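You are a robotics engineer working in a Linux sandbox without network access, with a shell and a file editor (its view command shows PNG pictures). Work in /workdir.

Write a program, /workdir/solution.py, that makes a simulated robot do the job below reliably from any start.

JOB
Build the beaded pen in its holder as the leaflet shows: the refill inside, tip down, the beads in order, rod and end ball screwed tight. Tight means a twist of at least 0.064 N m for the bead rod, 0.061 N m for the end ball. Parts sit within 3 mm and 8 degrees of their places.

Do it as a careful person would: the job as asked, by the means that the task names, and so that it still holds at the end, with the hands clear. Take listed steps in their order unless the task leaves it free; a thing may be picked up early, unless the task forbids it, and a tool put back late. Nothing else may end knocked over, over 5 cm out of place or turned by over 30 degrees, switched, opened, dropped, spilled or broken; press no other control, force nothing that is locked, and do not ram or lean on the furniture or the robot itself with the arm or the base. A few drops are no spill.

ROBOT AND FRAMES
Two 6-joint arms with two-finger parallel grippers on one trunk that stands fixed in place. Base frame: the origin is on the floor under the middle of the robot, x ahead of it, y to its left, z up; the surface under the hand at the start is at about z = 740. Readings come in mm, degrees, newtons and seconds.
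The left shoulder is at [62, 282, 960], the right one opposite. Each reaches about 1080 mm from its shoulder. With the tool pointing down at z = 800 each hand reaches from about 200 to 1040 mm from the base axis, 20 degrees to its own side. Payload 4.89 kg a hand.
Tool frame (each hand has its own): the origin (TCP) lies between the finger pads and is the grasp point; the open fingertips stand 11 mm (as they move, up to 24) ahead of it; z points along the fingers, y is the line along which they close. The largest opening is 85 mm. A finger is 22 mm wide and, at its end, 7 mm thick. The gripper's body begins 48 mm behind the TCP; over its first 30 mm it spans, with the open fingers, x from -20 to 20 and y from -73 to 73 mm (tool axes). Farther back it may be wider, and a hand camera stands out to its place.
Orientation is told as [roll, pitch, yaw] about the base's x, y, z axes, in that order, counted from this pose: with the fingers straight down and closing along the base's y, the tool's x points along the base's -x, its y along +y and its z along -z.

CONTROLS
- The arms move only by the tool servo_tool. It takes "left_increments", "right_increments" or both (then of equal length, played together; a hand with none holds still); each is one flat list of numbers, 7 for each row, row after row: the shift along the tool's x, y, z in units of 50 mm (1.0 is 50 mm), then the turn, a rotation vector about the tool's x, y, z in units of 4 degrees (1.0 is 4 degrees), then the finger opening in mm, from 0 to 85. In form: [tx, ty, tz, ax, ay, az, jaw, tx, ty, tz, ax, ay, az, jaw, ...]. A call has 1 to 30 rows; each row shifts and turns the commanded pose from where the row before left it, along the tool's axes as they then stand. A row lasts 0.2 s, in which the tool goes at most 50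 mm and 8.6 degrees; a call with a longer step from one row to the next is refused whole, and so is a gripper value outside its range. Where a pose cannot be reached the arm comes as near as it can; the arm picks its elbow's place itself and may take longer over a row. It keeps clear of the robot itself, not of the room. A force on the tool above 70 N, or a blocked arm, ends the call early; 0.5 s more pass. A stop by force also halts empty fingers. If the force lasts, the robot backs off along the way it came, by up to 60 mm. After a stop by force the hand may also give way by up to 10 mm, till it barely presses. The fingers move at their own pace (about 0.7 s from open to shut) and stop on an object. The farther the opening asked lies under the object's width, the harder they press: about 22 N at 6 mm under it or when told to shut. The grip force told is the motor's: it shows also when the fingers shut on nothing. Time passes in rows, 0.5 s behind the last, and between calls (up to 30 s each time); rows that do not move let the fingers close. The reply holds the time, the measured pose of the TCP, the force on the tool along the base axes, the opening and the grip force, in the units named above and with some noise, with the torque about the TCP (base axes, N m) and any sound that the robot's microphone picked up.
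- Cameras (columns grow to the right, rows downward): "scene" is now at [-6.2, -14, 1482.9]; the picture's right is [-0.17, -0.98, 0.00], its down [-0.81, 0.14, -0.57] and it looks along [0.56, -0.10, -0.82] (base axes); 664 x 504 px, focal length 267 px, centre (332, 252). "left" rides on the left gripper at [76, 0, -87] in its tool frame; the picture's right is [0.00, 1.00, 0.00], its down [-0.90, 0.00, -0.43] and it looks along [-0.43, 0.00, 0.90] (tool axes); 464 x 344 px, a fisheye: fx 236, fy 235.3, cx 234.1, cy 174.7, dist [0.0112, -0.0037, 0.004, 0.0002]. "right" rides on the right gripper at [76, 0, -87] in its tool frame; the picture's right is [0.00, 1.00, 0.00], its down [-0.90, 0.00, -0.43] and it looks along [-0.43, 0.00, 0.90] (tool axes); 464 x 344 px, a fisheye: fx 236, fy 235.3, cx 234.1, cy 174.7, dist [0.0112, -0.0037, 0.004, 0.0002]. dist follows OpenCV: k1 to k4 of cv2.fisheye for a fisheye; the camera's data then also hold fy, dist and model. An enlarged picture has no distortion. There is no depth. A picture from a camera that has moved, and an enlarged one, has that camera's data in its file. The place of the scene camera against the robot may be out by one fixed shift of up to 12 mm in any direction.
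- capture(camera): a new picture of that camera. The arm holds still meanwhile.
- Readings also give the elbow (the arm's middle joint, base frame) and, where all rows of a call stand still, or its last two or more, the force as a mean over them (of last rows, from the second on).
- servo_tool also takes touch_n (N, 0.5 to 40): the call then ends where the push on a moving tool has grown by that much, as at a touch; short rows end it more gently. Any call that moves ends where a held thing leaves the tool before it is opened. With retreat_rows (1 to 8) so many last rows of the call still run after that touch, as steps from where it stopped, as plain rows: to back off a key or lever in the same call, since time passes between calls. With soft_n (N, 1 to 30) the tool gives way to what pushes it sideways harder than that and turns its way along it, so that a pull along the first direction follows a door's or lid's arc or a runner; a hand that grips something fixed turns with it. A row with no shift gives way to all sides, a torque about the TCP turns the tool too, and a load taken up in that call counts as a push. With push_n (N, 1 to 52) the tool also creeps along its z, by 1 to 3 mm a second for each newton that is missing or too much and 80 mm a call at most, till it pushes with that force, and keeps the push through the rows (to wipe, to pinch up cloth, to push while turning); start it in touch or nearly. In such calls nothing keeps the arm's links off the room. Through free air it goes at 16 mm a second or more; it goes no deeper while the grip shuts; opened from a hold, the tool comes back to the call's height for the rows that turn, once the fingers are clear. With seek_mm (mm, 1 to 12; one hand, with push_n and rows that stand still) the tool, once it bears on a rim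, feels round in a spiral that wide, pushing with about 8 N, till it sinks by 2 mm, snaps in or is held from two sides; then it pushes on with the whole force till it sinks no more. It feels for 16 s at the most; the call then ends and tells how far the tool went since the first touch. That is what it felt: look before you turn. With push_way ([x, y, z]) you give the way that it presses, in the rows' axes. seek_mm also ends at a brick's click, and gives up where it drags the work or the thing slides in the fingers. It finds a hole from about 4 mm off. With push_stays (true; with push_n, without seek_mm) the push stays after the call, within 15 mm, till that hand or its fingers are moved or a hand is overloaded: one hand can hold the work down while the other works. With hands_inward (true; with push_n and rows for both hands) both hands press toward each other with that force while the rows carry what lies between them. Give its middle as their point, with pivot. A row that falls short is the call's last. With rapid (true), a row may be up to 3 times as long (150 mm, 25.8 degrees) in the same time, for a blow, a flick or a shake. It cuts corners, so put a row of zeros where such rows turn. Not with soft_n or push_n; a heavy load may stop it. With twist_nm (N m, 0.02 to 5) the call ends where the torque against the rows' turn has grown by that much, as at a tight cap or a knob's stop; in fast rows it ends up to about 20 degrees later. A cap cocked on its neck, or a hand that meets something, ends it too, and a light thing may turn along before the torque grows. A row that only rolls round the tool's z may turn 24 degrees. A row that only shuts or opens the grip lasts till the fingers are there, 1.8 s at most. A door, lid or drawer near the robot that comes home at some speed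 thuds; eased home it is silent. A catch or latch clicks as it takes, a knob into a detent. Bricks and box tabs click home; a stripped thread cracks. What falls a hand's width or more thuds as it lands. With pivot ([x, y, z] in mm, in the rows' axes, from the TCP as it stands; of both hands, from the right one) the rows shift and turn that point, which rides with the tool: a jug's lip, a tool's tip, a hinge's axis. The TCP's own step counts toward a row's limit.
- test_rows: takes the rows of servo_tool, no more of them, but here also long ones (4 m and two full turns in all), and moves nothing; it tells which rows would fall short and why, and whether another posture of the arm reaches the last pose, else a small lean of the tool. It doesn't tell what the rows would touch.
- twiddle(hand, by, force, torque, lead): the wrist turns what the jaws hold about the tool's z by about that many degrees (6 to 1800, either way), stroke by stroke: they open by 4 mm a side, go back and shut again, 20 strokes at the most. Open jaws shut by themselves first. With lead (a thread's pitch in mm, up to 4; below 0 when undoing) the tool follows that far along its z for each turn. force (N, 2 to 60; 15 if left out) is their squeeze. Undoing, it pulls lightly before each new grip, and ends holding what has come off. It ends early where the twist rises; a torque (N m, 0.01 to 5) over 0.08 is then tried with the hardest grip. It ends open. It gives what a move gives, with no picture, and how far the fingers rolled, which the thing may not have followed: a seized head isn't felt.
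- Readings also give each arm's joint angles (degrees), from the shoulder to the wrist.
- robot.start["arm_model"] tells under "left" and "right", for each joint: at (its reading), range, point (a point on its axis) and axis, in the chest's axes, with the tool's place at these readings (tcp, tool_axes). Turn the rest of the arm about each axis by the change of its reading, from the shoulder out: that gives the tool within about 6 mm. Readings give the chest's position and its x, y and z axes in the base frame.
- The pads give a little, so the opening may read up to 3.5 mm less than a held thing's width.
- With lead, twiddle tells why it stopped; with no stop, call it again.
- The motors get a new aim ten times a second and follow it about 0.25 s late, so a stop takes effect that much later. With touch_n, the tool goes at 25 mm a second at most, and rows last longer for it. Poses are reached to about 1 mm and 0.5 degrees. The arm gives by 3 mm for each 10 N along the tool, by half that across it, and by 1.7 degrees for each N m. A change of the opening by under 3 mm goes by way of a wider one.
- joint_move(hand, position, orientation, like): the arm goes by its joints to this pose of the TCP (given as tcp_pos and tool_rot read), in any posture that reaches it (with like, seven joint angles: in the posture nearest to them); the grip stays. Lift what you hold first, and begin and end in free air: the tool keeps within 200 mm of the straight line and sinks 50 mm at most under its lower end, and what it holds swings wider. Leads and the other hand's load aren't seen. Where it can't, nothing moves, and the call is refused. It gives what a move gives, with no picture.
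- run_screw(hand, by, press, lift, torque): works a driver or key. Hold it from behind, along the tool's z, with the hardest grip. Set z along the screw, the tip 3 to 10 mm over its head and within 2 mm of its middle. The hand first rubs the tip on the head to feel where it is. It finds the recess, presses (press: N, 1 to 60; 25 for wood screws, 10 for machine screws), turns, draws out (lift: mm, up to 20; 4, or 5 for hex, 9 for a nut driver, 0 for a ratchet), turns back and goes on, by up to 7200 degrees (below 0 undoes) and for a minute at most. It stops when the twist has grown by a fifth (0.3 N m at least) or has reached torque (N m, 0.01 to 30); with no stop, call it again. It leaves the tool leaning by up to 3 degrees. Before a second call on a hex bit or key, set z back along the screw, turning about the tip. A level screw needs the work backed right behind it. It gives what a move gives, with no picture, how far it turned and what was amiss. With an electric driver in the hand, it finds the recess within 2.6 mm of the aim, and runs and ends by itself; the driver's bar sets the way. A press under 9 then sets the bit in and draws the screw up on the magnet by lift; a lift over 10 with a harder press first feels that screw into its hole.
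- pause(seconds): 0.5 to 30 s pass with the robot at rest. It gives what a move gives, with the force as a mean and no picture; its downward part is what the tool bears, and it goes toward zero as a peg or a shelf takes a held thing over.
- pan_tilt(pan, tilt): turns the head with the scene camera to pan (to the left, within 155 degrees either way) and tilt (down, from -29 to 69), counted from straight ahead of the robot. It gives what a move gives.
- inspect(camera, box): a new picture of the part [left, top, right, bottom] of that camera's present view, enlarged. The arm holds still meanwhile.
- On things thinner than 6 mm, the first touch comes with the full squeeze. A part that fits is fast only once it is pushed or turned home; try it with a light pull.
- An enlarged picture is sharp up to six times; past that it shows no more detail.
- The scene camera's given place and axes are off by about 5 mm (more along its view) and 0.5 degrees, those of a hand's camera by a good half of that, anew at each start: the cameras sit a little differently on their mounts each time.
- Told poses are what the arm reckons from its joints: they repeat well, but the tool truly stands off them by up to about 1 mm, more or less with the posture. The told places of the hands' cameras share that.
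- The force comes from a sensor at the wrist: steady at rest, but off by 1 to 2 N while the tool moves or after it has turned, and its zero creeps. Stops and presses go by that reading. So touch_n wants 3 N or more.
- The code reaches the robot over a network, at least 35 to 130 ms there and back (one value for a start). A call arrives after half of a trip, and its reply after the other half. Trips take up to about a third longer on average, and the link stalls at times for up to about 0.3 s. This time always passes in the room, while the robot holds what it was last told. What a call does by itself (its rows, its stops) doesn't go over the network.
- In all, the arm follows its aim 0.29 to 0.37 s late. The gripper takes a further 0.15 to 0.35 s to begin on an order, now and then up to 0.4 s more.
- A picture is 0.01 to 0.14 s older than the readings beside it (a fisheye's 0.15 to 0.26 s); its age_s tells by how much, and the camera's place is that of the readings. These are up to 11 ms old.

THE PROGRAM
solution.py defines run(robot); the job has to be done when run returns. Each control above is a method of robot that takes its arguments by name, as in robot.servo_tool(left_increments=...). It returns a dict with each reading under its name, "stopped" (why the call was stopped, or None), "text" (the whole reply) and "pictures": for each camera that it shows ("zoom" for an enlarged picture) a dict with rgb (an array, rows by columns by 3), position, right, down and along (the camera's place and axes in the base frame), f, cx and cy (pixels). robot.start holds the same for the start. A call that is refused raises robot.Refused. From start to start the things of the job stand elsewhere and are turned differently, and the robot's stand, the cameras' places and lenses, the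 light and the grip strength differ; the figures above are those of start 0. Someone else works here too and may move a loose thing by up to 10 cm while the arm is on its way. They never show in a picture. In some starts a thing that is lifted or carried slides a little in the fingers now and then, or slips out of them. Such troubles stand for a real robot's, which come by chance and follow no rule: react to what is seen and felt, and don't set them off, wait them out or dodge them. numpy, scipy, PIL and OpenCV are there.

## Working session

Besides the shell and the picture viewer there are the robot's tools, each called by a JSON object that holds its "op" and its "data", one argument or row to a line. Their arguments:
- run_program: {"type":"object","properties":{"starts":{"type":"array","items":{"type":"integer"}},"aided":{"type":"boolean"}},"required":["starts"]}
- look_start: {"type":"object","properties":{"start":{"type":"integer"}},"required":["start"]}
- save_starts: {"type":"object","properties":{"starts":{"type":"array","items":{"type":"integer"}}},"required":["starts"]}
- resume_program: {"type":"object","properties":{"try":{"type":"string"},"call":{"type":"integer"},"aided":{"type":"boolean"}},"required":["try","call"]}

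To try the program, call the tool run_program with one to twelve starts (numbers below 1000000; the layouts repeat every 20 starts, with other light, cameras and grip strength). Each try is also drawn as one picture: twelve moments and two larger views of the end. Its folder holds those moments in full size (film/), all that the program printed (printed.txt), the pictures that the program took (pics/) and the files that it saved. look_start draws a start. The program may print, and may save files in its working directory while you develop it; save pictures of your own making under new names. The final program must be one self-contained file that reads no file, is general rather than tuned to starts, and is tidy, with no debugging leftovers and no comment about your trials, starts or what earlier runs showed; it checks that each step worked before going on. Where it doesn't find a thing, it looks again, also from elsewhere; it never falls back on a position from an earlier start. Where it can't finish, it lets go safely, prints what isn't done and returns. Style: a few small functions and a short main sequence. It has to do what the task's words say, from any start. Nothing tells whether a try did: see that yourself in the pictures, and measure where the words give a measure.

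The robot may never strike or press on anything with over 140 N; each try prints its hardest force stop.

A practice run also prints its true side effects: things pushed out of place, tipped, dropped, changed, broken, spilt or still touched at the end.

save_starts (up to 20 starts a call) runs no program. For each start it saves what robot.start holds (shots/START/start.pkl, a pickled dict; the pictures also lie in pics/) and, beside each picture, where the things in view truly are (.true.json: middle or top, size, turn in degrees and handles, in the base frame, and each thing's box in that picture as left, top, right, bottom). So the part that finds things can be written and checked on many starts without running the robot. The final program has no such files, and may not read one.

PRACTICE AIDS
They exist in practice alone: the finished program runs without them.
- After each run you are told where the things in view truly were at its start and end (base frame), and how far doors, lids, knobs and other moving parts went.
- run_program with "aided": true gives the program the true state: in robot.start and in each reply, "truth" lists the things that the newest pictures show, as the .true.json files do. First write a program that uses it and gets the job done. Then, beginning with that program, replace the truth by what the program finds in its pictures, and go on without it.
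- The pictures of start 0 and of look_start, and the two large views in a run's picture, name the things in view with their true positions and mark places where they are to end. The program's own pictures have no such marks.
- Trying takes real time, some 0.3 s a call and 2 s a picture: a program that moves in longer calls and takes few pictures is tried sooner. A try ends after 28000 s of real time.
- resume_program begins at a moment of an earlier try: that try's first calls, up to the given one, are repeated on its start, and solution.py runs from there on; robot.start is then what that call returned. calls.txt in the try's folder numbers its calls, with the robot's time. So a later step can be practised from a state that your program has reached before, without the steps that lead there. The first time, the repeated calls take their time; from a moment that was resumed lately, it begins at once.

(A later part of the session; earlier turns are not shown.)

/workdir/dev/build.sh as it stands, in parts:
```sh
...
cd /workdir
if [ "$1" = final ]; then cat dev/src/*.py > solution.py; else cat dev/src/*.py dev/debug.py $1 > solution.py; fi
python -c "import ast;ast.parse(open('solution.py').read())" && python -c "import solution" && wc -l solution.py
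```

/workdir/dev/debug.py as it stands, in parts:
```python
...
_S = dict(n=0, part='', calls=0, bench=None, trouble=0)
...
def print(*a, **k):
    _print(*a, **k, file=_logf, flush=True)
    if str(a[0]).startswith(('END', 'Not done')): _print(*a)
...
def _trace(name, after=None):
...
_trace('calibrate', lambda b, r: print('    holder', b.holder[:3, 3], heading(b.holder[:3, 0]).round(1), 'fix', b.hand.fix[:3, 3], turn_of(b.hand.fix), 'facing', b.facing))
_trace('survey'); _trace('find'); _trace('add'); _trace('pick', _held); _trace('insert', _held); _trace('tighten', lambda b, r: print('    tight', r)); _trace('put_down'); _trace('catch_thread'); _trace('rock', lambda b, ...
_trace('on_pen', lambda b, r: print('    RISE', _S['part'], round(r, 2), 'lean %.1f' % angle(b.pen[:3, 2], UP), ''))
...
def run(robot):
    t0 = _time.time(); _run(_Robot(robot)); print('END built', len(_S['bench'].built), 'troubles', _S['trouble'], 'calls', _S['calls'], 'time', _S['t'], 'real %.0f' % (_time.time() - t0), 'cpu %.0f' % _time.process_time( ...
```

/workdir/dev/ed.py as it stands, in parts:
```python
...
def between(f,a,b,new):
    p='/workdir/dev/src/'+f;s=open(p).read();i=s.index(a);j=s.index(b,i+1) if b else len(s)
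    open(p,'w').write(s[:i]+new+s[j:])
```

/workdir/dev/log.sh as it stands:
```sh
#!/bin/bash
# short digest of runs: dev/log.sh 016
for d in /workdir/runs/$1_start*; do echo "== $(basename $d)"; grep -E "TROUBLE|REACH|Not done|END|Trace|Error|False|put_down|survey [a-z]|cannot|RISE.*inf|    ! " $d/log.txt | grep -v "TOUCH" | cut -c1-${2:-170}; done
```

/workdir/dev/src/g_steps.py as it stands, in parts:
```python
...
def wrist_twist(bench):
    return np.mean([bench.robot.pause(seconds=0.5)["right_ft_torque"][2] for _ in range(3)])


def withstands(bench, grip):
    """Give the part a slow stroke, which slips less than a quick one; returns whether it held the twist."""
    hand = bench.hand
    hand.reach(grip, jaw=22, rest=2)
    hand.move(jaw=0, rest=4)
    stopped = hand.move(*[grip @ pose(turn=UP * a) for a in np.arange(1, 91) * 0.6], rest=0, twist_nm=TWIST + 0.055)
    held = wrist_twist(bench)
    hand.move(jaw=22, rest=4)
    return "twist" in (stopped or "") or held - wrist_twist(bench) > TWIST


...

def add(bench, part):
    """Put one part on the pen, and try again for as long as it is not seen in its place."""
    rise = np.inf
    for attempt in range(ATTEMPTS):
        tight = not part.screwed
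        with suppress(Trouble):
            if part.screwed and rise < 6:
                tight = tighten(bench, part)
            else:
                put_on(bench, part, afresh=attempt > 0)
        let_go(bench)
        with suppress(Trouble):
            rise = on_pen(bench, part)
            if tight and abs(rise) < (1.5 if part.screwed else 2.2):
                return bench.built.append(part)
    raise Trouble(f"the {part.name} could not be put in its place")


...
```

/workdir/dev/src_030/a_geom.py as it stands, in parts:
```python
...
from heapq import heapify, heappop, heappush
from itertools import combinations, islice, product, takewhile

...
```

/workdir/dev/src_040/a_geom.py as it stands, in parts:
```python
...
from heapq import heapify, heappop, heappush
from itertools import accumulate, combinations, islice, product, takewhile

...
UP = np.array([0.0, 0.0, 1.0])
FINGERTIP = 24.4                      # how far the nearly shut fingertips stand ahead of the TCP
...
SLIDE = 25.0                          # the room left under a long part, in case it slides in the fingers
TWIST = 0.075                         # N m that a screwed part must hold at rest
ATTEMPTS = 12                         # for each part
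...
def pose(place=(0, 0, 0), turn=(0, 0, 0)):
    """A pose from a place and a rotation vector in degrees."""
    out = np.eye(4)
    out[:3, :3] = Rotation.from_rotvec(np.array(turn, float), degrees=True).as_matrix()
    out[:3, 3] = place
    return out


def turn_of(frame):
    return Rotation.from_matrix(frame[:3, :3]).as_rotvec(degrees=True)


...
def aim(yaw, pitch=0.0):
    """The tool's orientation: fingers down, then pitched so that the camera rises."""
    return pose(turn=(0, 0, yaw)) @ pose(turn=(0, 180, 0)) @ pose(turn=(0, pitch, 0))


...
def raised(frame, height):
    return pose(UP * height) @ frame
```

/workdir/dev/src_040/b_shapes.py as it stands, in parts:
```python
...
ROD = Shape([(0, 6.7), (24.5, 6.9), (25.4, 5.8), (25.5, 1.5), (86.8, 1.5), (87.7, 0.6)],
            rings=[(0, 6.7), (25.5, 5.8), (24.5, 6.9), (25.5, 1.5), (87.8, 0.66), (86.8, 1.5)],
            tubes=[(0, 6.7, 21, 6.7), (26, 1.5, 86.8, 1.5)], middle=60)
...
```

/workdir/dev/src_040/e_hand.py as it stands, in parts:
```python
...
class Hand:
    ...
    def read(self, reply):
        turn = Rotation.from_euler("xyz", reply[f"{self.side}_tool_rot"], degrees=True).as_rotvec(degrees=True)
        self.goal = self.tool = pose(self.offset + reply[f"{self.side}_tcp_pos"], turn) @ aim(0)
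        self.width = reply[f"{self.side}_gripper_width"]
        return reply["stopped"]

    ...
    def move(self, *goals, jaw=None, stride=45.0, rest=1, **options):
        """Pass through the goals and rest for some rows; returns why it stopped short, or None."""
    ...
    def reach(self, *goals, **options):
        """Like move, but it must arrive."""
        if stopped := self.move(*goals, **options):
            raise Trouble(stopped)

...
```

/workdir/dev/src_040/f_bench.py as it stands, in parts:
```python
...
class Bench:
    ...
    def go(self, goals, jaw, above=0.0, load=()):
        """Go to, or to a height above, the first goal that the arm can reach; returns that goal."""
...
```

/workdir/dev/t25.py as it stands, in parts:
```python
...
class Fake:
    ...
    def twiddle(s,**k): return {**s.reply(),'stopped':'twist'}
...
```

{"op": "run_program", "data": {
  "starts": [0,3,5,8,12,13,14,17,18,19]
}}

```text
start 0: the program ran to its end; ended at 798 s after 439 calls; force stops 0; side effects: none; picture: runs/041_start0/film.png
truly, at the start (base frame, mm): pen barrel middle [405.0, 130.0, 785.0], turned -55.0 degrees; ink refill middle [432.0, 93.0, 785.0], turned -55.0 degrees; pink bead middle [567.0, -33.0, 747.0], turned 28.0 degrees; gold spacer middle [557.0, -190.0, 757.0], turned -26.0 degrees; dotted bead middle [579.0, 131.0, 748.0], turned 146.0 degrees; gold spacer middle [664.0, -185.0, 757.0], turned -26.0 degrees; yellow bead middle [742.0, -17.0, 747.0], turned -17.0 degrees; bead rod middle [458.0, 54.0, 790.0], turned -55.0 degrees; end ball middle [600.0, -210.0, 760.0], turned -26.0 degrees; purple bead middle [642.0, -230.0, 761.0], turned -26.0 degrees; green bead middle [579.0, -145.0, 761.0], turned -26.0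 degrees; beaded pen leaflet middle [794.0, 142.0, 873.0], turned -48.0 degrees; bead board middle [621.0, -165.0, 749.0], turned -26.0 degrees; green tape middle [823.0, -372.0, 749.0], turned -155.0 degrees; pen parts rack middle [431.0, 93.0, 758.0], turned -55.0 degrees; eraser middle [876.0, -319.0, 748.0], turned -37.0 degrees
truly, at the end (base frame, mm): pen barrel middle [600.0, 6.0, 787.0], turned 71.0 degrees; ink refill middle [600.0, 6.0, 800.0], turned -69.0 degrees; pink bead middle [567.0, -33.0, 747.0], turned 28.0 degrees; gold spacer middle [557.0, -190.0, 757.0], turned -26.0 degrees; dotted bead middle [579.0, 131.0, 748.0], turned 146.0 degrees; gold spacer middle [664.0, -185.0, 757.0], turned -26.0 degrees; yellow bead middle [742.0, -17.0, 747.0], turned -17.0 degrees; bead rod middle [600.0, 6.0, 864.0], turned 8.0 degrees; end ball middle [600.0, -210.0, 760.0], turned -26.0 degrees; green bead middle [579.0, -145.0, 761.0], turned -26.0 degrees; beaded pen leaflet middle [794.0, 142.0, 873.0], turned -48.0 degrees; bead board middle [621.0, -165.0, 749.0], turned -26.0 degrees; purple bead middle [642.0, -230.0, 761.0], turned -26.0 degrees; pen parts rack middle [431.0, 93.0, 758.0], turned -55.0 degrees
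truly, parts that move: club box left side turns from 90 (shut) to 0 (open) degrees: 0 at the start, 0 to 0 on the way, 0 at the end; club box left front ear turns from 90 (shut) to 0 (open) degrees: -0 at the start, -0 to -0 on the way, -0 at the end; club box left back ear turns from 90 (shut) to 0 (open) degrees: 0 at the start, 0 to 0 on the way, 0 at the end
Not done: pink bead, first spacer, dotted bead, second spacer, yellow bead, end ball - end of the long test
END built 3 troubles 5 calls 439 time 797.8 real 1101 cpu 125

start 3: the program ran to its end; ended at 648 s after 360 calls; force stops 0; side effects: none; picture: runs/041_start3/film.png
truly, at the start (base frame, mm): pen barrel middle [413.0, 25.0, 785.0], turned -41.0 degrees; ink refill middle [449.0, -4.0, 785.0], turned -41.0 degrees; pink bead middle [800.0, -131.0, 747.0], turned -124.0 degrees; gold spacer middle [610.0, -29.0, 757.0], turned -62.0 degrees; dotted bead middle [832.0, -100.0, 748.0], turned 105.0 degrees; gold spacer middle [698.0, -89.0, 757.0], turned -62.0 degrees; yellow bead middle [561.0, 123.0, 747.0], turned -140.0 degrees; bead rod middle [483.0, -35.0, 790.0], turned -41.0 degrees; end ball middle [632.0, -70.0, 760.0], turned -62.0 degrees; purple bead middle [653.0, -112.0, 761.0], turned -62.0 degrees; beaded pen leaflet middle [748.0, 241.0, 873.0], turned -32.0 degrees; bead board middle [676.0, -47.0, 749.0], turned -62.0 degrees; green bead middle [654.0, -6.0, 761.0], turned -62.0 degrees; green tape middle [823.0, -301.0, 749.0], turned -155.0 degrees; eraser middle [876.0, -248.0, 748.0], turned -37.0 degrees; pen parts rack middle [447.0, -4.0, 758.0], turned -41.0 degrees
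truly, at the end (base frame, mm): pen barrel middle [600.0, 77.0, 787.0], turned -49.0 degrees; ink refill middle [600.0, 77.0, 800.0], turned -95.0 degrees; pink bead middle [800.0, -131.0, 747.0], turned -124.0 degrees; gold spacer middle [610.0, -29.0, 757.0], turned -62.0 degrees; dotted bead middle [832.0, -100.0, 748.0], turned 105.0 degrees; gold spacer middle [698.0, -89.0, 757.0], turned -62.0 degrees; yellow bead middle [561.0, 123.0, 747.0], turned -140.0 degrees; bead rod middle [600.0, 77.0, 864.0], turned 54.0 degrees; end ball middle [632.0, -70.0, 760.0], turned -62.0 degrees; green bead middle [654.0, -6.0, 761.0], turned -62.0 degrees; bead board middle [676.0, -47.0, 749.0], turned -62.0 degrees; purple bead middle [653.0, -112.0, 761.0], turned -62.0 degrees; beaded pen leaflet middle [748.0, 241.0, 873.0], turned -32.0 degrees; pen parts rack middle [449.0, -5.0, 758.0], turned -41.0 degrees
truly, parts that move: club box left front ear turns from 90 (shut) to 0 (open) degrees: -0 at the start, -0 to -0 on the way, -0 at the end
Not done: pink bead, first spacer, dotted bead, second spacer, yellow bead, end ball - end of the long test
END built 3 troubles 4 calls 360 time 647.9 real 971 cpu 82

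start 5: the program ran to its end; ended at 851 s after 453 calls; force stops 0; side effects: none; picture: runs/041_start5/film.png
truly, at the start (base frame, mm): pen barrel middle [444.0, 215.0, 785.0], turned -36.0 degrees; ink refill middle [481.0, 189.0, 785.0], turned -36.0 degrees; pink bead middle [503.0, 50.0, 747.0], turned -165.0 degrees; gold spacer middle [602.0, -51.0, 757.0], turned -51.0 degrees; dotted bead middle [586.0, 5.0, 748.0], turned -163.0 degrees; gold spacer middle [701.0, -92.0, 757.0], turned -51.0 degrees; yellow bead middle [583.0, 70.0, 747.0], turned -39.0 degrees; bead rod middle [518.0, 160.0, 790.0], turned -36.0 degrees; end ball middle [632.0, -88.0, 760.0], turned -51.0 degrees; pen parts rack middle [480.0, 188.0, 758.0], turned -36.0 degrees; beaded pen leaflet middle [754.0, 263.0, 873.0], turned -36.0 degrees; purple bead middle [662.0, -124.0, 761.0], turned -51.0 degrees; green bead middle [641.0, -20.0, 761.0], turned -51.0 degrees; bead board middle [671.0, -56.0, 749.0], turned -51.0 degrees; green tape middle [858.0, -266.0, 749.0], turned -155.0 degrees
truly, at the end (base frame, mm): pen barrel middle [636.0, 112.0, 787.0], turned -110.0 degrees; ink refill middle [636.0, 113.0, 800.0], turned -122.0 degrees; pink bead middle [503.0, 50.0, 747.0], turned -165.0 degrees; gold spacer middle [602.0, -51.0, 757.0], turned -51.0 degrees; dotted bead middle [586.0, 5.0, 748.0], turned -163.0 degrees; gold spacer middle [701.0, -92.0, 757.0], turned -51.0 degrees; yellow bead middle [583.0, 70.0, 747.0], turned -39.0 degrees; bead rod middle [636.0, 112.0, 864.0], turned 27.0 degrees; end ball middle [632.0, -88.0, 760.0], turned -51.0 degrees; green bead middle [641.0, -20.0, 761.0], turned -51.0 degrees; beaded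 pen leaflet middle [754.0, 263.0, 873.0], turned -36.0 degrees; bead board middle [671.0, -56.0, 749.0], turned -51.0 degrees; purple bead middle [662.0, -124.0, 761.0], turned -51.0 degrees; pen parts rack middle [481.0, 188.0, 758.0], turned -36.0 degrees
truly, parts that move: club box left side turns from 90 (shut) to 0 (open) degrees: 0 at the start, 0 to 0 on the way, 0 at the end; club box left front ear turns from 90 (shut) to 0 (open) degrees: -0 at the start, -0 to -0 on the way, -0 at the end; club box left back ear turns from 90 (shut) to 0 (open) degrees: 0 at the start, 0 to 0 on the way, 0 at the end; club box left lid wing turns from 90 (shut) to 0 (open) degrees: 0 at the start, 0 to 0 on the way, 0 at the end
Not done: pink bead, first spacer, dotted bead, second spacer, yellow bead, end ball - end of the long test
END built 3 troubles 4 calls 453 time 851.3 real 1222 cpu 94

start 8: the program ran to its end; ended at 622 s after 375 calls; force stops 0; side effects: none; picture: runs/041_start8/film.png
truly, at the start (base frame, mm): pen barrel middle [345.0, 3.0, 785.0], turned -9.0 degrees; ink refill middle [390.0, -3.0, 785.0], turned -9.0 degrees; pink bead middle [520.0, -216.0, 747.0], turned -97.0 degrees; gold spacer middle [618.0, -187.0, 757.0], turned -48.0 degrees; dotted bead middle [491.0, -122.0, 748.0], turned 135.0 degrees; gold spacer middle [718.0, -223.0, 757.0], turned -48.0 degrees; yellow bead middle [633.0, -265.0, 747.0], turned 111.0 degrees; bead rod middle [436.0, -11.0, 790.0], turned -9.0 degrees; end ball middle [649.0, -222.0, 760.0], turned -48.0 degrees; beaded pen leaflet middle [731.0, 55.0, 873.0], turned -48.0 degrees; green bead middle [655.0, -154.0, 761.0], turned -48.0 degrees; purple bead middle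 [681.0, -257.0, 761.0], turned -48.0 degrees; bead board middle [686.0, -188.0, 749.0], turned -48.0 degrees; green tape middle [823.0, -443.0, 749.0], turned -155.0 degrees; pen parts rack middle [390.0, -4.0, 758.0], turned -9.0 degrees; eraser middle [876.0, -390.0, 748.0], turned -37.0 degrees
truly, at the end (base frame, mm): pen barrel middle [600.0, -64.0, 787.0], turned -49.0 degrees; ink refill middle [601.0, -64.0, 800.0], turned 161.0 degrees; pink bead middle [520.0, -216.0, 747.0], turned -97.0 degrees; gold spacer middle [618.0, -187.0, 757.0], turned -48.0 degrees; dotted bead middle [491.0, -122.0, 748.0], turned 135.0 degrees; gold spacer middle [718.0, -223.0, 757.0], turned -48.0 degrees; yellow bead middle [633.0, -265.0, 747.0], turned 111.0 degrees; bead rod middle [600.0, -64.0, 864.0], turned 42.0 degrees; end ball middle [649.0, -222.0, 760.0], turned -48.0 degrees; beaded pen leaflet middle [731.0, 55.0, 873.0], turned -48.0 degrees; green bead middle [655.0, -154.0, 761.0], turned -48.0 degrees; pen parts rack middle [390.0, -4.0, 758.0], turned -9.0 degrees; bead board middle [686.0, -188.0, 749.0], turned -48.0 degrees; purple bead middle [681.0, -257.0, 761.0], turned -48.0 degrees
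truly, parts that move: club box left front ear turns from 90 (shut) to 0 (open) degrees: -0 at the start, -0 to -0 on the way, -0 at the end
Not done: pink bead, first spacer, dotted bead, second spacer, yellow bead, end ball - end of the long test
END built 3 troubles 5 calls 375 time 622.3 real 882 cpu 96

start 12: the program ran to its end; ended at 381 s after 221 calls; force stops 0; side effects: none; picture: runs/041_start12/film.png
truly, at the start (base frame, mm): pen barrel middle [451.0, 25.0, 785.0], turned -36.0 degrees; ink refill middle [489.0, -1.0, 785.0], turned -36.0 degrees; pink bead middle [422.0, -21.0, 747.0], turned -83.0 degrees; gold spacer middle [544.0, -243.0, 757.0], turned -36.0 degrees; dotted bead middle [653.0, -38.0, 748.0], turned 140.0 degrees; gold spacer middle [650.0, -258.0, 757.0], turned -36.0 degrees; yellow bead middle [479.0, -181.0, 747.0], turned 73.0 degrees; bead rod middle [526.0, -29.0, 790.0], turned -36.0 degrees; end ball middle [582.0, -270.0, 760.0], turned -36.0 degrees; beaded pen leaflet middle [729.0, 123.0, 873.0], turned -54.0 degrees; purple bead middle [620.0, -298.0, 761.0], turned -36.0 degrees; bead board middle [612.0, -230.0, 749.0], turned -36.0 degrees; green bead middle [574.0, -202.0, 761.0], turned -36.0 degrees; green tape middle [823.0, -443.0, 749.0], turned -155.0 degrees; eraser middle [876.0, -390.0, 748.0], turned -37.0 degrees; pen parts rack middle [488.0, -1.0, 758.0], turned -36.0 degrees
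truly, at the end (base frame, mm): pen barrel middle [600.0, -64.0, 787.0], turned 11.0 degrees; ink refill middle [600.0, -65.0, 800.0], turned -102.0 degrees; pink bead middle [422.0, -21.0, 747.0], turned -83.0 degrees; gold spacer middle [544.0, -243.0, 757.0], turned -36.0 degrees; dotted bead middle [653.0, -38.0, 748.0], turned 140.0 degrees; gold spacer middle [650.0, -258.0, 757.0], turned -36.0 degrees; yellow bead middle [479.0, -181.0, 747.0], turned 73.0 degrees; bead rod middle [600.0, -64.0, 864.0], turned -4.0 degrees; end ball middle [582.0, -270.0, 760.0], turned -36.0 degrees; beaded pen leaflet middle [729.0, 123.0, 873.0], turned -54.0 degrees; green bead middle [574.0, -202.0, 761.0], turned -36.0 degrees; bead board middle [612.0, -230.0, 749.0], turned -36.0 degrees; purple bead middle [620.0, -298.0, 761.0], turned -36.0 degrees; pen parts rack middle [488.0, -1.0, 758.0], turned -36.0 degrees
truly, parts that move: club box left front ear turns from 90 (shut) to 0 (open) degrees: -0 at the start, -0 to -0 on the way, -0 at the end
Not done: pink bead, first spacer, dotted bead, second spacer, yellow bead, end ball - end of the long test
END built 3 troubles 3 calls 221 time 380.8 real 552 cpu 29

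start 13: the program ran to its end; ended at 633 s after 346 calls; force stops 0; side effects: none; picture: runs/041_start13/film.png
truly, at the start (base frame, mm): pen barrel middle [444.0, -39.0, 785.0], turned -61.0 degrees; ink refill middle [467.0, -79.0, 785.0], turned -61.0 degrees; pink bead middle [348.0, -449.0, 747.0], turned 90.0 degrees; gold spacer middle [398.0, -433.0, 757.0], turned -81.0 degrees; dotted bead middle [560.0, -355.0, 748.0], turned 141.0 degrees; gold spacer middle [463.0, -517.0, 757.0], turned -81.0 degrees; yellow bead middle [343.0, -370.0, 747.0], turned -16.0 degrees; bead rod middle [489.0, -120.0, 790.0], turned -61.0 degrees; end ball middle [406.0, -479.0, 760.0], turned -81.0 degrees; purple bead middle [413.0, -525.0, 761.0], turned -81.0 degrees; green tape middle [369.0, -695.0, 749.0], turned 160.0 degrees; eraser middle [444.0, -695.0, 748.0], turned -82.0 degrees; notepad middle [519.0, -695.0, 748.0], turned -94.0 degrees; bead board middle [455.0, -471.0, 749.0], turned -81.0 degrees; green bead middle [447.0, -425.0, 761.0], turned -81.0 degrees; club box left side middle [443.0, -786.0, 741.0], turned to 0.0 degrees (shut 90.0, open 0.0)
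truly, at the end (base frame, mm): pen barrel middle [479.0, -270.0, 787.0], turned -34.0 degrees; pink bead middle [348.0, -449.0, 747.0], turned 90.0 degrees; gold spacer middle [398.0, -433.0, 757.0], turned -81.0 degrees; dotted bead middle [560.0, -355.0, 748.0], turned 141.0 degrees; gold spacer middle [463.0, -517.0, 757.0], turned -81.0 degrees; yellow bead middle [343.0, -370.0, 747.0], turned -16.0 degrees; bead rod middle [479.0, -270.0, 864.0], turned -13.0 degrees; end ball middle [406.0, -479.0, 760.0], turned -81.0 degrees; pen parts rack middle [466.0, -79.0, 758.0], turned -61.0 degrees; green bead middle [447.0, -425.0, 761.0], turned -81.0 degrees; bead board middle [455.0, -471.0, 749.0], turned -81.0 degrees; beaded pen leaflet middle [771.0, -252.0, 873.0], turned -81.0 degrees; purple bead middle [413.0, -525.0, 761.0], turned -81.0 degrees
truly, parts that move: club box left side turns from 90 (shut) to 0 (open) degrees: 0 at the start, 0 to 0 on the way, 0 at the end; club box left back ear turns from 90 (shut) to 0 (open) degrees: 0 at the start, 0 to 0 on the way, 0 at the end; club box left front ear turns from 90 (shut) to 0 (open) degrees: -0 at the start, -0 to -0 on the way, -0 at the end; club box left lid wing turns from 90 (shut) to 0 (open) degrees: 0 at the start, 0 to 0 on the way, 0 at the end; club box lid flap turns from 90 (shut) to 0 (open) degrees: 0 at the start, 0 to 0 on the way, 0 at the end; club box lid turns from 90 (shut) to 0 (open) degrees: -0 at the start, -0 to -0 on the way, -0 at the end
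Not done: pink bead, first spacer, dotted bead, second spacer, yellow bead, end ball - end of the long test
END built 3 troubles 4 calls 346 time 633.4 real 948 cpu 125

start 14: the program ran to its end; ended at 455 s after 239 calls; force stops 0; side effects: none; picture: runs/041_start14/film.png
truly, at the start (base frame, mm): pen barrel middle [409.0, 15.0, 785.0], turned -73.0 degrees; ink refill middle [423.0, -28.0, 785.0], turned -73.0 degrees; pink bead middle [742.0, -277.0, 747.0], turned 97.0 degrees; gold spacer middle [554.0, -187.0, 757.0], turned -35.0 degrees; dotted bead middle [624.0, 19.0, 748.0], turned 40.0 degrees; gold spacer middle [660.0, -201.0, 757.0], turned -35.0 degrees; yellow bead middle [803.0, -234.0, 747.0], turned 18.0 degrees; bead rod middle [435.0, -73.0, 790.0], turned -73.0 degrees; end ball middle [592.0, -214.0, 760.0], turned -35.0 degrees; beaded pen leaflet middle [708.0, 153.0, 873.0], turned -40.0 degrees; purple bead middle [631.0, -241.0, 761.0], turned -35.0 degrees; green tape middle [788.0, -407.0, 749.0], turned -155.0 degrees; bead board middle [621.0, -173.0, 749.0], turned -35.0 degrees; green bead middle [583.0, -146.0, 761.0], turned -35.0 degrees; pen parts rack middle [422.0, -28.0, 758.0], turned -73.0 degrees; eraser middle [841.0, -354.0, 748.0], turned -37.0 degrees
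truly, at the end (base frame, mm): pen barrel middle [565.0, -29.0, 787.0], turned -170.0 degrees; ink refill middle [565.0, -29.0, 800.0], turned -99.0 degrees; pink bead middle [742.0, -277.0, 747.0], turned 97.0 degrees; gold spacer middle [554.0, -187.0, 757.0], turned -35.0 degrees; dotted bead middle [624.0, 19.0, 748.0], turned 40.0 degrees; gold spacer middle [660.0, -201.0, 757.0], turned -35.0 degrees; yellow bead middle [803.0, -234.0, 747.0], turned 18.0 degrees; bead rod middle [565.0, -29.0, 864.0], turned 24.0 degrees; end ball middle [592.0, -214.0, 760.0], turned -35.0 degrees; beaded pen leaflet middle [708.0, 153.0, 873.0], turned -40.0 degrees; green bead middle [583.0, -146.0, 761.0], turned -35.0 degrees; bead board middle [621.0, -173.0, 749.0], turned -35.0 degrees; purple bead middle [631.0, -241.0, 761.0], turned -35.0 degrees; pen parts rack middle [422.0, -28.0, 758.0], turned -73.0 degrees
truly, parts that move: club box left front ear turns from 90 (shut) to 0 (open) degrees: -0 at the start, -0 to -0 on the way, -0 at the end
Not done: pink bead, first spacer, dotted bead, second spacer, yellow bead, end ball - end of the long test
END built 3 troubles 3 calls 239 time 454.6 real 639 cpu 53

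start 17: the program ran to its end; ended at 507 s after 247 calls; force stops 0; side effects: none; picture: runs/041_start17/film.png
truly, at the start (base frame, mm): pen barrel middle [334.0, 141.0, 785.0], turned -36.0 degrees; ink refill middle [372.0, 115.0, 785.0], turned -36.0 degrees; pink bead middle [855.0, -36.0, 748.0], turned 121.0 degrees; gold spacer middle [628.0, -8.0, 757.0], turned -75.0 degrees; dotted bead middle [560.0, 139.0, 756.0], turned 130.0 degrees; yellow bead middle [499.0, 24.0, 747.0], turned 79.0 degrees; bead rod middle [409.0, 86.0, 790.0], turned -36.0 degrees; end ball middle [641.0, -53.0, 760.0], turned -75.0 degrees; beaded pen leaflet middle [703.0, 268.0, 873.0], turned -47.0 degrees; purple bead middle [653.0, -99.0, 761.0], turned -75.0 degrees; green bead middle [677.0, 5.0, 761.0], turned -75.0 degrees; bead board middle [689.0, -40.0, 749.0], turned -75.0 degrees; green tape middle [788.0, -266.0, 749.0], turned -155.0 degrees; pen parts rack middle [371.0, 114.0, 758.0], turned -36.0 degrees; eraser middle [841.0, -213.0, 748.0], turned -37.0 degrees; notepad middle [894.0, -160.0, 748.0], turned -49.0 degrees
truly, at the end (base frame, mm): pen barrel middle [565.0, 112.0, 787.0], turned -109.0 degrees; ink refill middle [565.0, 112.0, 800.0], turned -54.0 degrees; pink bead middle [855.0, -36.0, 748.0], turned 121.0 degrees; gold spacer middle [628.0, -8.0, 757.0], turned -75.0 degrees; dotted bead middle [562.0, 139.0, 756.0], turned 129.0 degrees; gold spacer middle [701.0, -86.0, 757.0], turned -75.0 degrees; yellow bead middle [499.0, 24.0, 747.0], turned 79.0 degrees; bead rod middle [565.0, 112.0, 864.0], turned 3.0 degrees; end ball middle [641.0, -53.0, 760.0], turned -75.0 degrees; beaded pen leaflet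 middle [703.0, 268.0, 873.0], turned -47.0 degrees; green bead middle [677.0, 5.0, 761.0], turned -75.0 degrees; bead board middle [689.0, -40.0, 749.0], turned -75.0 degrees; purple bead middle [653.0, -99.0, 761.0], turned -75.0 degrees; pen parts rack middle [371.0, 114.0, 758.0], turned -36.0 degrees
Not done: pink bead, first spacer, dotted bead, second spacer, yellow bead, end ball - end of the long test
END built 3 troubles 3 calls 247 time 507.1 real 712 cpu 52

start 18: the program ran to its end; ended at 440 s after 241 calls; force stops 0; side effects: none; picture: runs/041_start18/film.png
truly, at the start (base frame, mm): pen barrel middle [461.0, 113.0, 785.0], turned -59.0 degrees; ink refill middle [486.0, 75.0, 785.0], turned -59.0 degrees; pink bead middle [670.0, -18.0, 747.0], turned 9.0 degrees; gold spacer middle [619.0, -179.0, 757.0], turned -62.0 degrees; dotted bead middle [482.0, -132.0, 748.0], turned 78.0 degrees; yellow bead middle [496.0, -58.0, 747.0], turned 23.0 degrees; bead rod middle [509.0, 35.0, 790.0], turned -59.0 degrees; beaded pen leaflet middle [724.0, 204.0, 873.0], turned -34.0 degrees; purple bead middle [663.0, -262.0, 761.0], turned -62.0 degrees; pen parts rack middle [485.0, 75.0, 758.0], turned -59.0 degrees; green bead middle [663.0, -155.0, 761.0], turned -62.0 degrees; bead board middle [685.0, -197.0, 749.0], turned -62.0 degrees; green tape middle [788.0, -407.0, 749.0], turned -155.0 degrees; eraser middle [841.0, -354.0, 748.0], turned -37.0 degrees
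truly, at the end (base frame, mm): pen barrel middle [565.0, -29.0, 787.0], turned -49.0 degrees; ink refill middle [565.0, -28.0, 800.0], turned -35.0 degrees; pink bead middle [670.0, -18.0, 747.0], turned 9.0 degrees; gold spacer middle [619.0, -179.0, 757.0], turned -62.0 degrees; dotted bead middle [482.0, -132.0, 748.0], turned 78.0 degrees; gold spacer middle [707.0, -238.0, 757.0], turned -62.0 degrees; yellow bead middle [496.0, -58.0, 747.0], turned 23.0 degrees; bead rod middle [565.0, -29.0, 864.0], turned -12.0 degrees; end ball middle [641.0, -220.0, 760.0], turned -62.0 degrees; green bead middle [663.0, -155.0, 761.0], turned -62.0 degrees; beaded pen leaflet middle [724.0, 204.0, 873.0], turned -34.0 degrees; bead board middle [685.0, -197.0, 749.0], turned -62.0 degrees; pen parts rack middle [485.0, 75.0, 758.0], turned -59.0 degrees; purple bead middle [663.0, -262.0, 761.0], turned -62.0 degrees
Not done: pink bead, first spacer, dotted bead, second spacer, yellow bead, end ball - end of the long test
END built 3 troubles 4 calls 241 time 439.6 real 637 cpu 49

start 19: the program ran to its end; ended at 576 s after 331 calls; force stops 0; side effects: none; picture: runs/041_start19/film.png
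truly, at the start (base frame, mm): pen barrel middle [475.0, 124.0, 785.0], turned -76.0 degrees; ink refill middle [487.0, 80.0, 785.0], turned -76.0 degrees; pink bead middle [896.0, -70.0, 747.0], turned 7.0 degrees; gold spacer middle [668.0, -115.0, 757.0], turned -45.0 degrees; dotted bead middle [804.0, -47.0, 748.0], turned 120.0 degrees; yellow bead middle [552.0, -60.0, 747.0], turned 27.0 degrees; bead rod middle [498.0, 35.0, 790.0], turned -76.0 degrees; beaded pen leaflet middle [808.0, 284.0, 873.0], turned -62.0 degrees; pen parts rack middle [486.0, 81.0, 758.0], turned -76.0 degrees; purple bead middle [735.0, -181.0, 761.0], turned -45.0 degrees; green bead middle [703.0, -80.0, 761.0], turned -45.0 degrees; bead board middle [737.0, -113.0, 749.0], turned -45.0 degrees
truly, at the end (base frame, mm): pen barrel middle [636.0, 42.0, 787.0], turned 130.0 degrees; ink refill middle [635.0, 41.0, 800.0], turned -142.0 degrees; pink bead middle [896.0, -70.0, 747.0], turned 7.0 degrees; gold spacer middle [668.0, -115.0, 757.0], turned -45.0 degrees; dotted bead middle [804.0, -47.0, 748.0], turned 120.0 degrees; gold spacer middle [770.0, -146.0, 757.0], turned -45.0 degrees; yellow bead middle [552.0, -60.0, 747.0], turned 27.0 degrees; bead rod middle [636.0, 42.0, 864.0], turned -155.0 degrees; end ball middle [702.0, -148.0, 760.0], turned -45.0 degrees; green bead middle [703.0, -80.0, 761.0], turned -45.0 degrees; bead board middle [737.0, -113.0, 749.0], turned -45.0 degrees; purple bead middle [735.0, -181.0, 761.0], turned -45.0 degrees; pen parts rack middle [486.0, 81.0, 758.0], turned -76.0 degrees; beaded pen leaflet middle [808.0, 284.0, 873.0], turned -62.0 degrees
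Not done: pink bead, first spacer, dotted bead, second spacer, yellow bead, end ball - end of the long test
END built 3 troubles 4 calls 331 time 575.8 real 840 cpu 74
```

```bash
cd /workdir; for d in runs/041_start*; do echo "$(basename $d): $(sed -n '/tighten bead rod/,$p' $d/log.txt | grep -E 'tighten|torque grew|tight |on_pen bead|RISE' | sed -E 's/.*stopped in row ([0-9]+).*/stop\1/' | tr -d '\n' | tr -s ' ')"; done; dev/log.sh 041 150 | grep -v -E "cannot|dropped on purpose|RISE|survey|fingers rolled|torque grew|Not done|long test" | head -70
```

```text
041_start0: [390] tighten bead rod tight True[432] on_pen bead rod RISE bead rod 0.28 lean 0.1 
041_start12: [178] tighten bead rodstop5stop11stop10 tight True[214] on_pen bead rod RISE bead rod -0.12 lean 0.1 
041_start13: [313] tighten bead rodstop21stop21 tight True[339] on_pen bead rod RISE bead rod 0.08 lean 0.3 
041_start14: [206] tighten bead rodstop22stop15 tight True[232] on_pen bead rod RISE bead rod -0.1 lean 0.1 
041_start17: [210] tighten bead rod tight True[240] on_pen bead rod RISE bead rod 0.01 lean 0.1 
041_start18: [206] tighten bead rodstop21 tight True[234] on_pen bead rod RISE bead rod 0.66 lean 0.2 
041_start19: [298] tighten bead rodstop10stop12 tight True[324] on_pen bead rod RISE bead rod 0.15 lean 0.1 
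041_start3: [323] tighten bead rod tight True[353] on_pen bead rod RISE bead rod 0.67 lean 0.1 
041_start5: [356] tighten bead rod tight True[446] on_pen bead rod RISE bead rod -0.07 lean 0.1 
041_start8: [342] tighten bead rodstop21stop14 tight True[368] on_pen bead rod RISE bead rod 0.46 lean 0.1 
== 041_start0
    ! 122 None ['heard: thud'] [598.38   5.07 953.17] F [0.7, -0.2, -0.5] w 11.9
  TROUBLE in find refill [174]: it is not to be seen
  TROUBLE in pick refill [214]: the fingers missed it
    ! 289 None ['heard: thud'] [599.24   4.71 958.33] F [1.0, 1.8, -1.2] w 7.9
END built 3 troubles 5 calls 439 time 797.8 real 1101 cpu 125
== 041_start12
    ! 111 stopped in row 1 (right hand): the held thing left the tool; the commanded pose is now the measured one [] [490.74   0.05 873.5 ] F [0.9, 0.
END built 3 troubles 3 calls 221 time 380.8 real 552 cpu 29
== 041_start13
    ! 167 None ['heard: thud'] [ 479.35 -267.54  957.14] F [-1.6, -0.1, -0.1] w 7.9
  TROUBLE in find bead rod [256]: it is not to be seen
END built 3 troubles 4 calls 346 time 633.4 real 948 cpu 125
== 041_start14
    ! 51 None ['heard: thud'] [564.37 -30.36 911.87] F [0.0, 0.0, -0.1] w 19.0
    ! 125 None ['heard: thud'] [563.98 -30.08 950.43] F [-0.1, 0.1, 0.2] w 10.9
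END built 3 troubles 3 calls 239 time 454.6 real 639 cpu 53
== 041_start17
    ! 51 None ['heard: thud'] [565.14 112.87 913.1 ] F [1.3, -0.6, 0.8] w 19.2
    ! 124 None ['heard: thud'] [565.69 112.14 950.5 ] F [-0.5, -0.4, 0.0] w 12.0
END built 3 troubles 3 calls 247 time 507.1 real 712 cpu 52
== 041_start18
[93] put_down barrel
    ! 174 None ['heard: thud'] [564.6  -29.95 951.73] F [0.4, -0.3, 0.0] w 12.0
END built 3 troubles 4 calls 241 time 439.6 real 637 cpu 49
== 041_start19
    ! 184 None ['heard: thud'] [636.38  41.09 958.53] F [1.2, 0.7, -0.8] w 8.1
[231] put_down bead rod
END built 3 troubles 4 calls 331 time 575.8 real 840 cpu 74
== 041_start3
    ! 109 None ['heard: thud'] [599.04  76.36 950.67] F [0.2, -0.5, 0.1] w 12.0
[154] put_down refill
END built 3 troubles 4 calls 360 time 647.9 real 971 cpu 82
== 041_start5
    ! 111 None ['heard: thud'] [635.46 112.35 949.43] F [-0.2, -0.2, 0.0] w 12.0
    REACH the arm fell short goal [619.81 130.05 907.49] yaw 134 tool [617.9  131.33 930.83] yaw 133 [52.3, 67.1, 0.0, 35.4, 37.3, 169.6, -25.0]
  TROUBLE in insert refill [161]: the arm fell short
[161] put_down refill
    ! 246 None ['heard: thud'] [636.36 114.74 956.47] F [0.3, 2.3, -1.0] w 7.9
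END built 3 troubles 4 calls 453 time 851.3 real 1222 cpu 94
== 041_start8
    ! 139 None ['heard: thud'] [600.46 -64.83 951.94] F [0.1, -0.4, -0.3] w 12.0
  TROUBLE in pick refill [180]: the fingers missed it
[221] put_down refill
    ! 224 stopped in row 20 (right hand): the held thing left the tool; the commanded pose is now the measured one ['heard: thud'] [449.32  60.35 890.
    REACH stopped in row 20 (right hand): the held thing left the tool; the commanded pose is now the measured one goal [439.92  77.93 811.55] yaw 192
  TROUBLE in put_down refill [224]: stopped in row 20 (right hand): the held thing left the tool; the commanded pose is now the measured one
    ! 297 None ['heard: thud'] [600.83 -63.7  957.27] F [0.0, 1.4, 0.5] w 8.0
END built 3 troubles 5 calls 375 time 622.3 real 882 cpu 96
```

```bash
cd /workdir && cat > dev/tmp.py <<'EOF'
from dev.ed import *
between('g_steps.py', 'def withstands(bench, grip):', 'def add(bench, part):', '''def stroke(bench, grip):
    """Give the part a slow turn, which slips less than a quick one; returns the twist that it held."""
    hand = bench.hand
    hand.reach(grip, jaw=22, rest=2)
    hand.move(jaw=0, rest=4)
    hand.move(*[grip @ pose(turn=UP * 0.6 * n) for n in range(1, 91)], rest=0, twist_nm=2 * TIGHT)
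    held = wrist_twist(bench)
    hand.move(jaw=22, rest=4)
    return held - wrist_twist(bench)


def tighten(bench, part):
    """Run the part home and finish with the pen upright; returns whether it twice measured tight."""
    hand, (above, lead) = bench.hand, (20, 1.0) if part.shape is ROD else (3, 0.5)
    level = part.seat + above + FINGERTIP
    grip, twists = pose(UP * level, -turn_of(bench.holder)) @ aim(bench.facing + 60), [0, 0]
    bench.go([bench.pen @ grip], 22, above=part.seat + part.length + 45 - level)
    hand.reach(bench.pen @ grip, touch_n=5)
    if any(hand.read(bench.robot.twiddle(hand="right", by=1800, force=20, torque=0.1, lead=lead)) for _ in range(4)):
        while len(twists) < 12 and twists[-2] < 1.18 * TIGHT:
            twists = sorted(twists + [stroke(bench, raised(bench.holder @ grip, -2))])
    return twists[-2] > TIGHT


''')
sub('a_geom.py', 'TWIST = 0.075                         # N m that a screwed part must hold at rest', 'TIGHT = 0.064                         # N m that a screwed part must hold',
    'import accumulate, combinations,', 'import combinations,')
sub('dev/debug.py', "_trace('put_down');", "_trace('stroke', lambda b, r: (print('    TWIST %.3f' % r), _S.setdefault('tw', []).append(_S['part'][-3:] + '%.0f' % (1000 * r)))); _trace('put_down');",
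    "'cpu %.0f' % _time.process_time())", "'cpu %.0f' % _time.process_time(), *_S.get('tw', []))")
EOF
python -m dev.tmp && dev/build.sh && python -m dev.t30 && cp -r dev/src dev/src_042 && (cat dev/drop.py; echo "MODE, SALT, ATTEMPTS = 'short', 3, 7") > dev/x.py; dev/build.sh dev/x.py
```

```text
1309 solution.py
False [[ -0.82  -0.57   0.   635.59]
 [ -0.57   0.82   0.    41.76]
 [ -0.     0.    -1.   927.37]
 [  0.     0.     0.     1.  ]]
1345 solution.py
```

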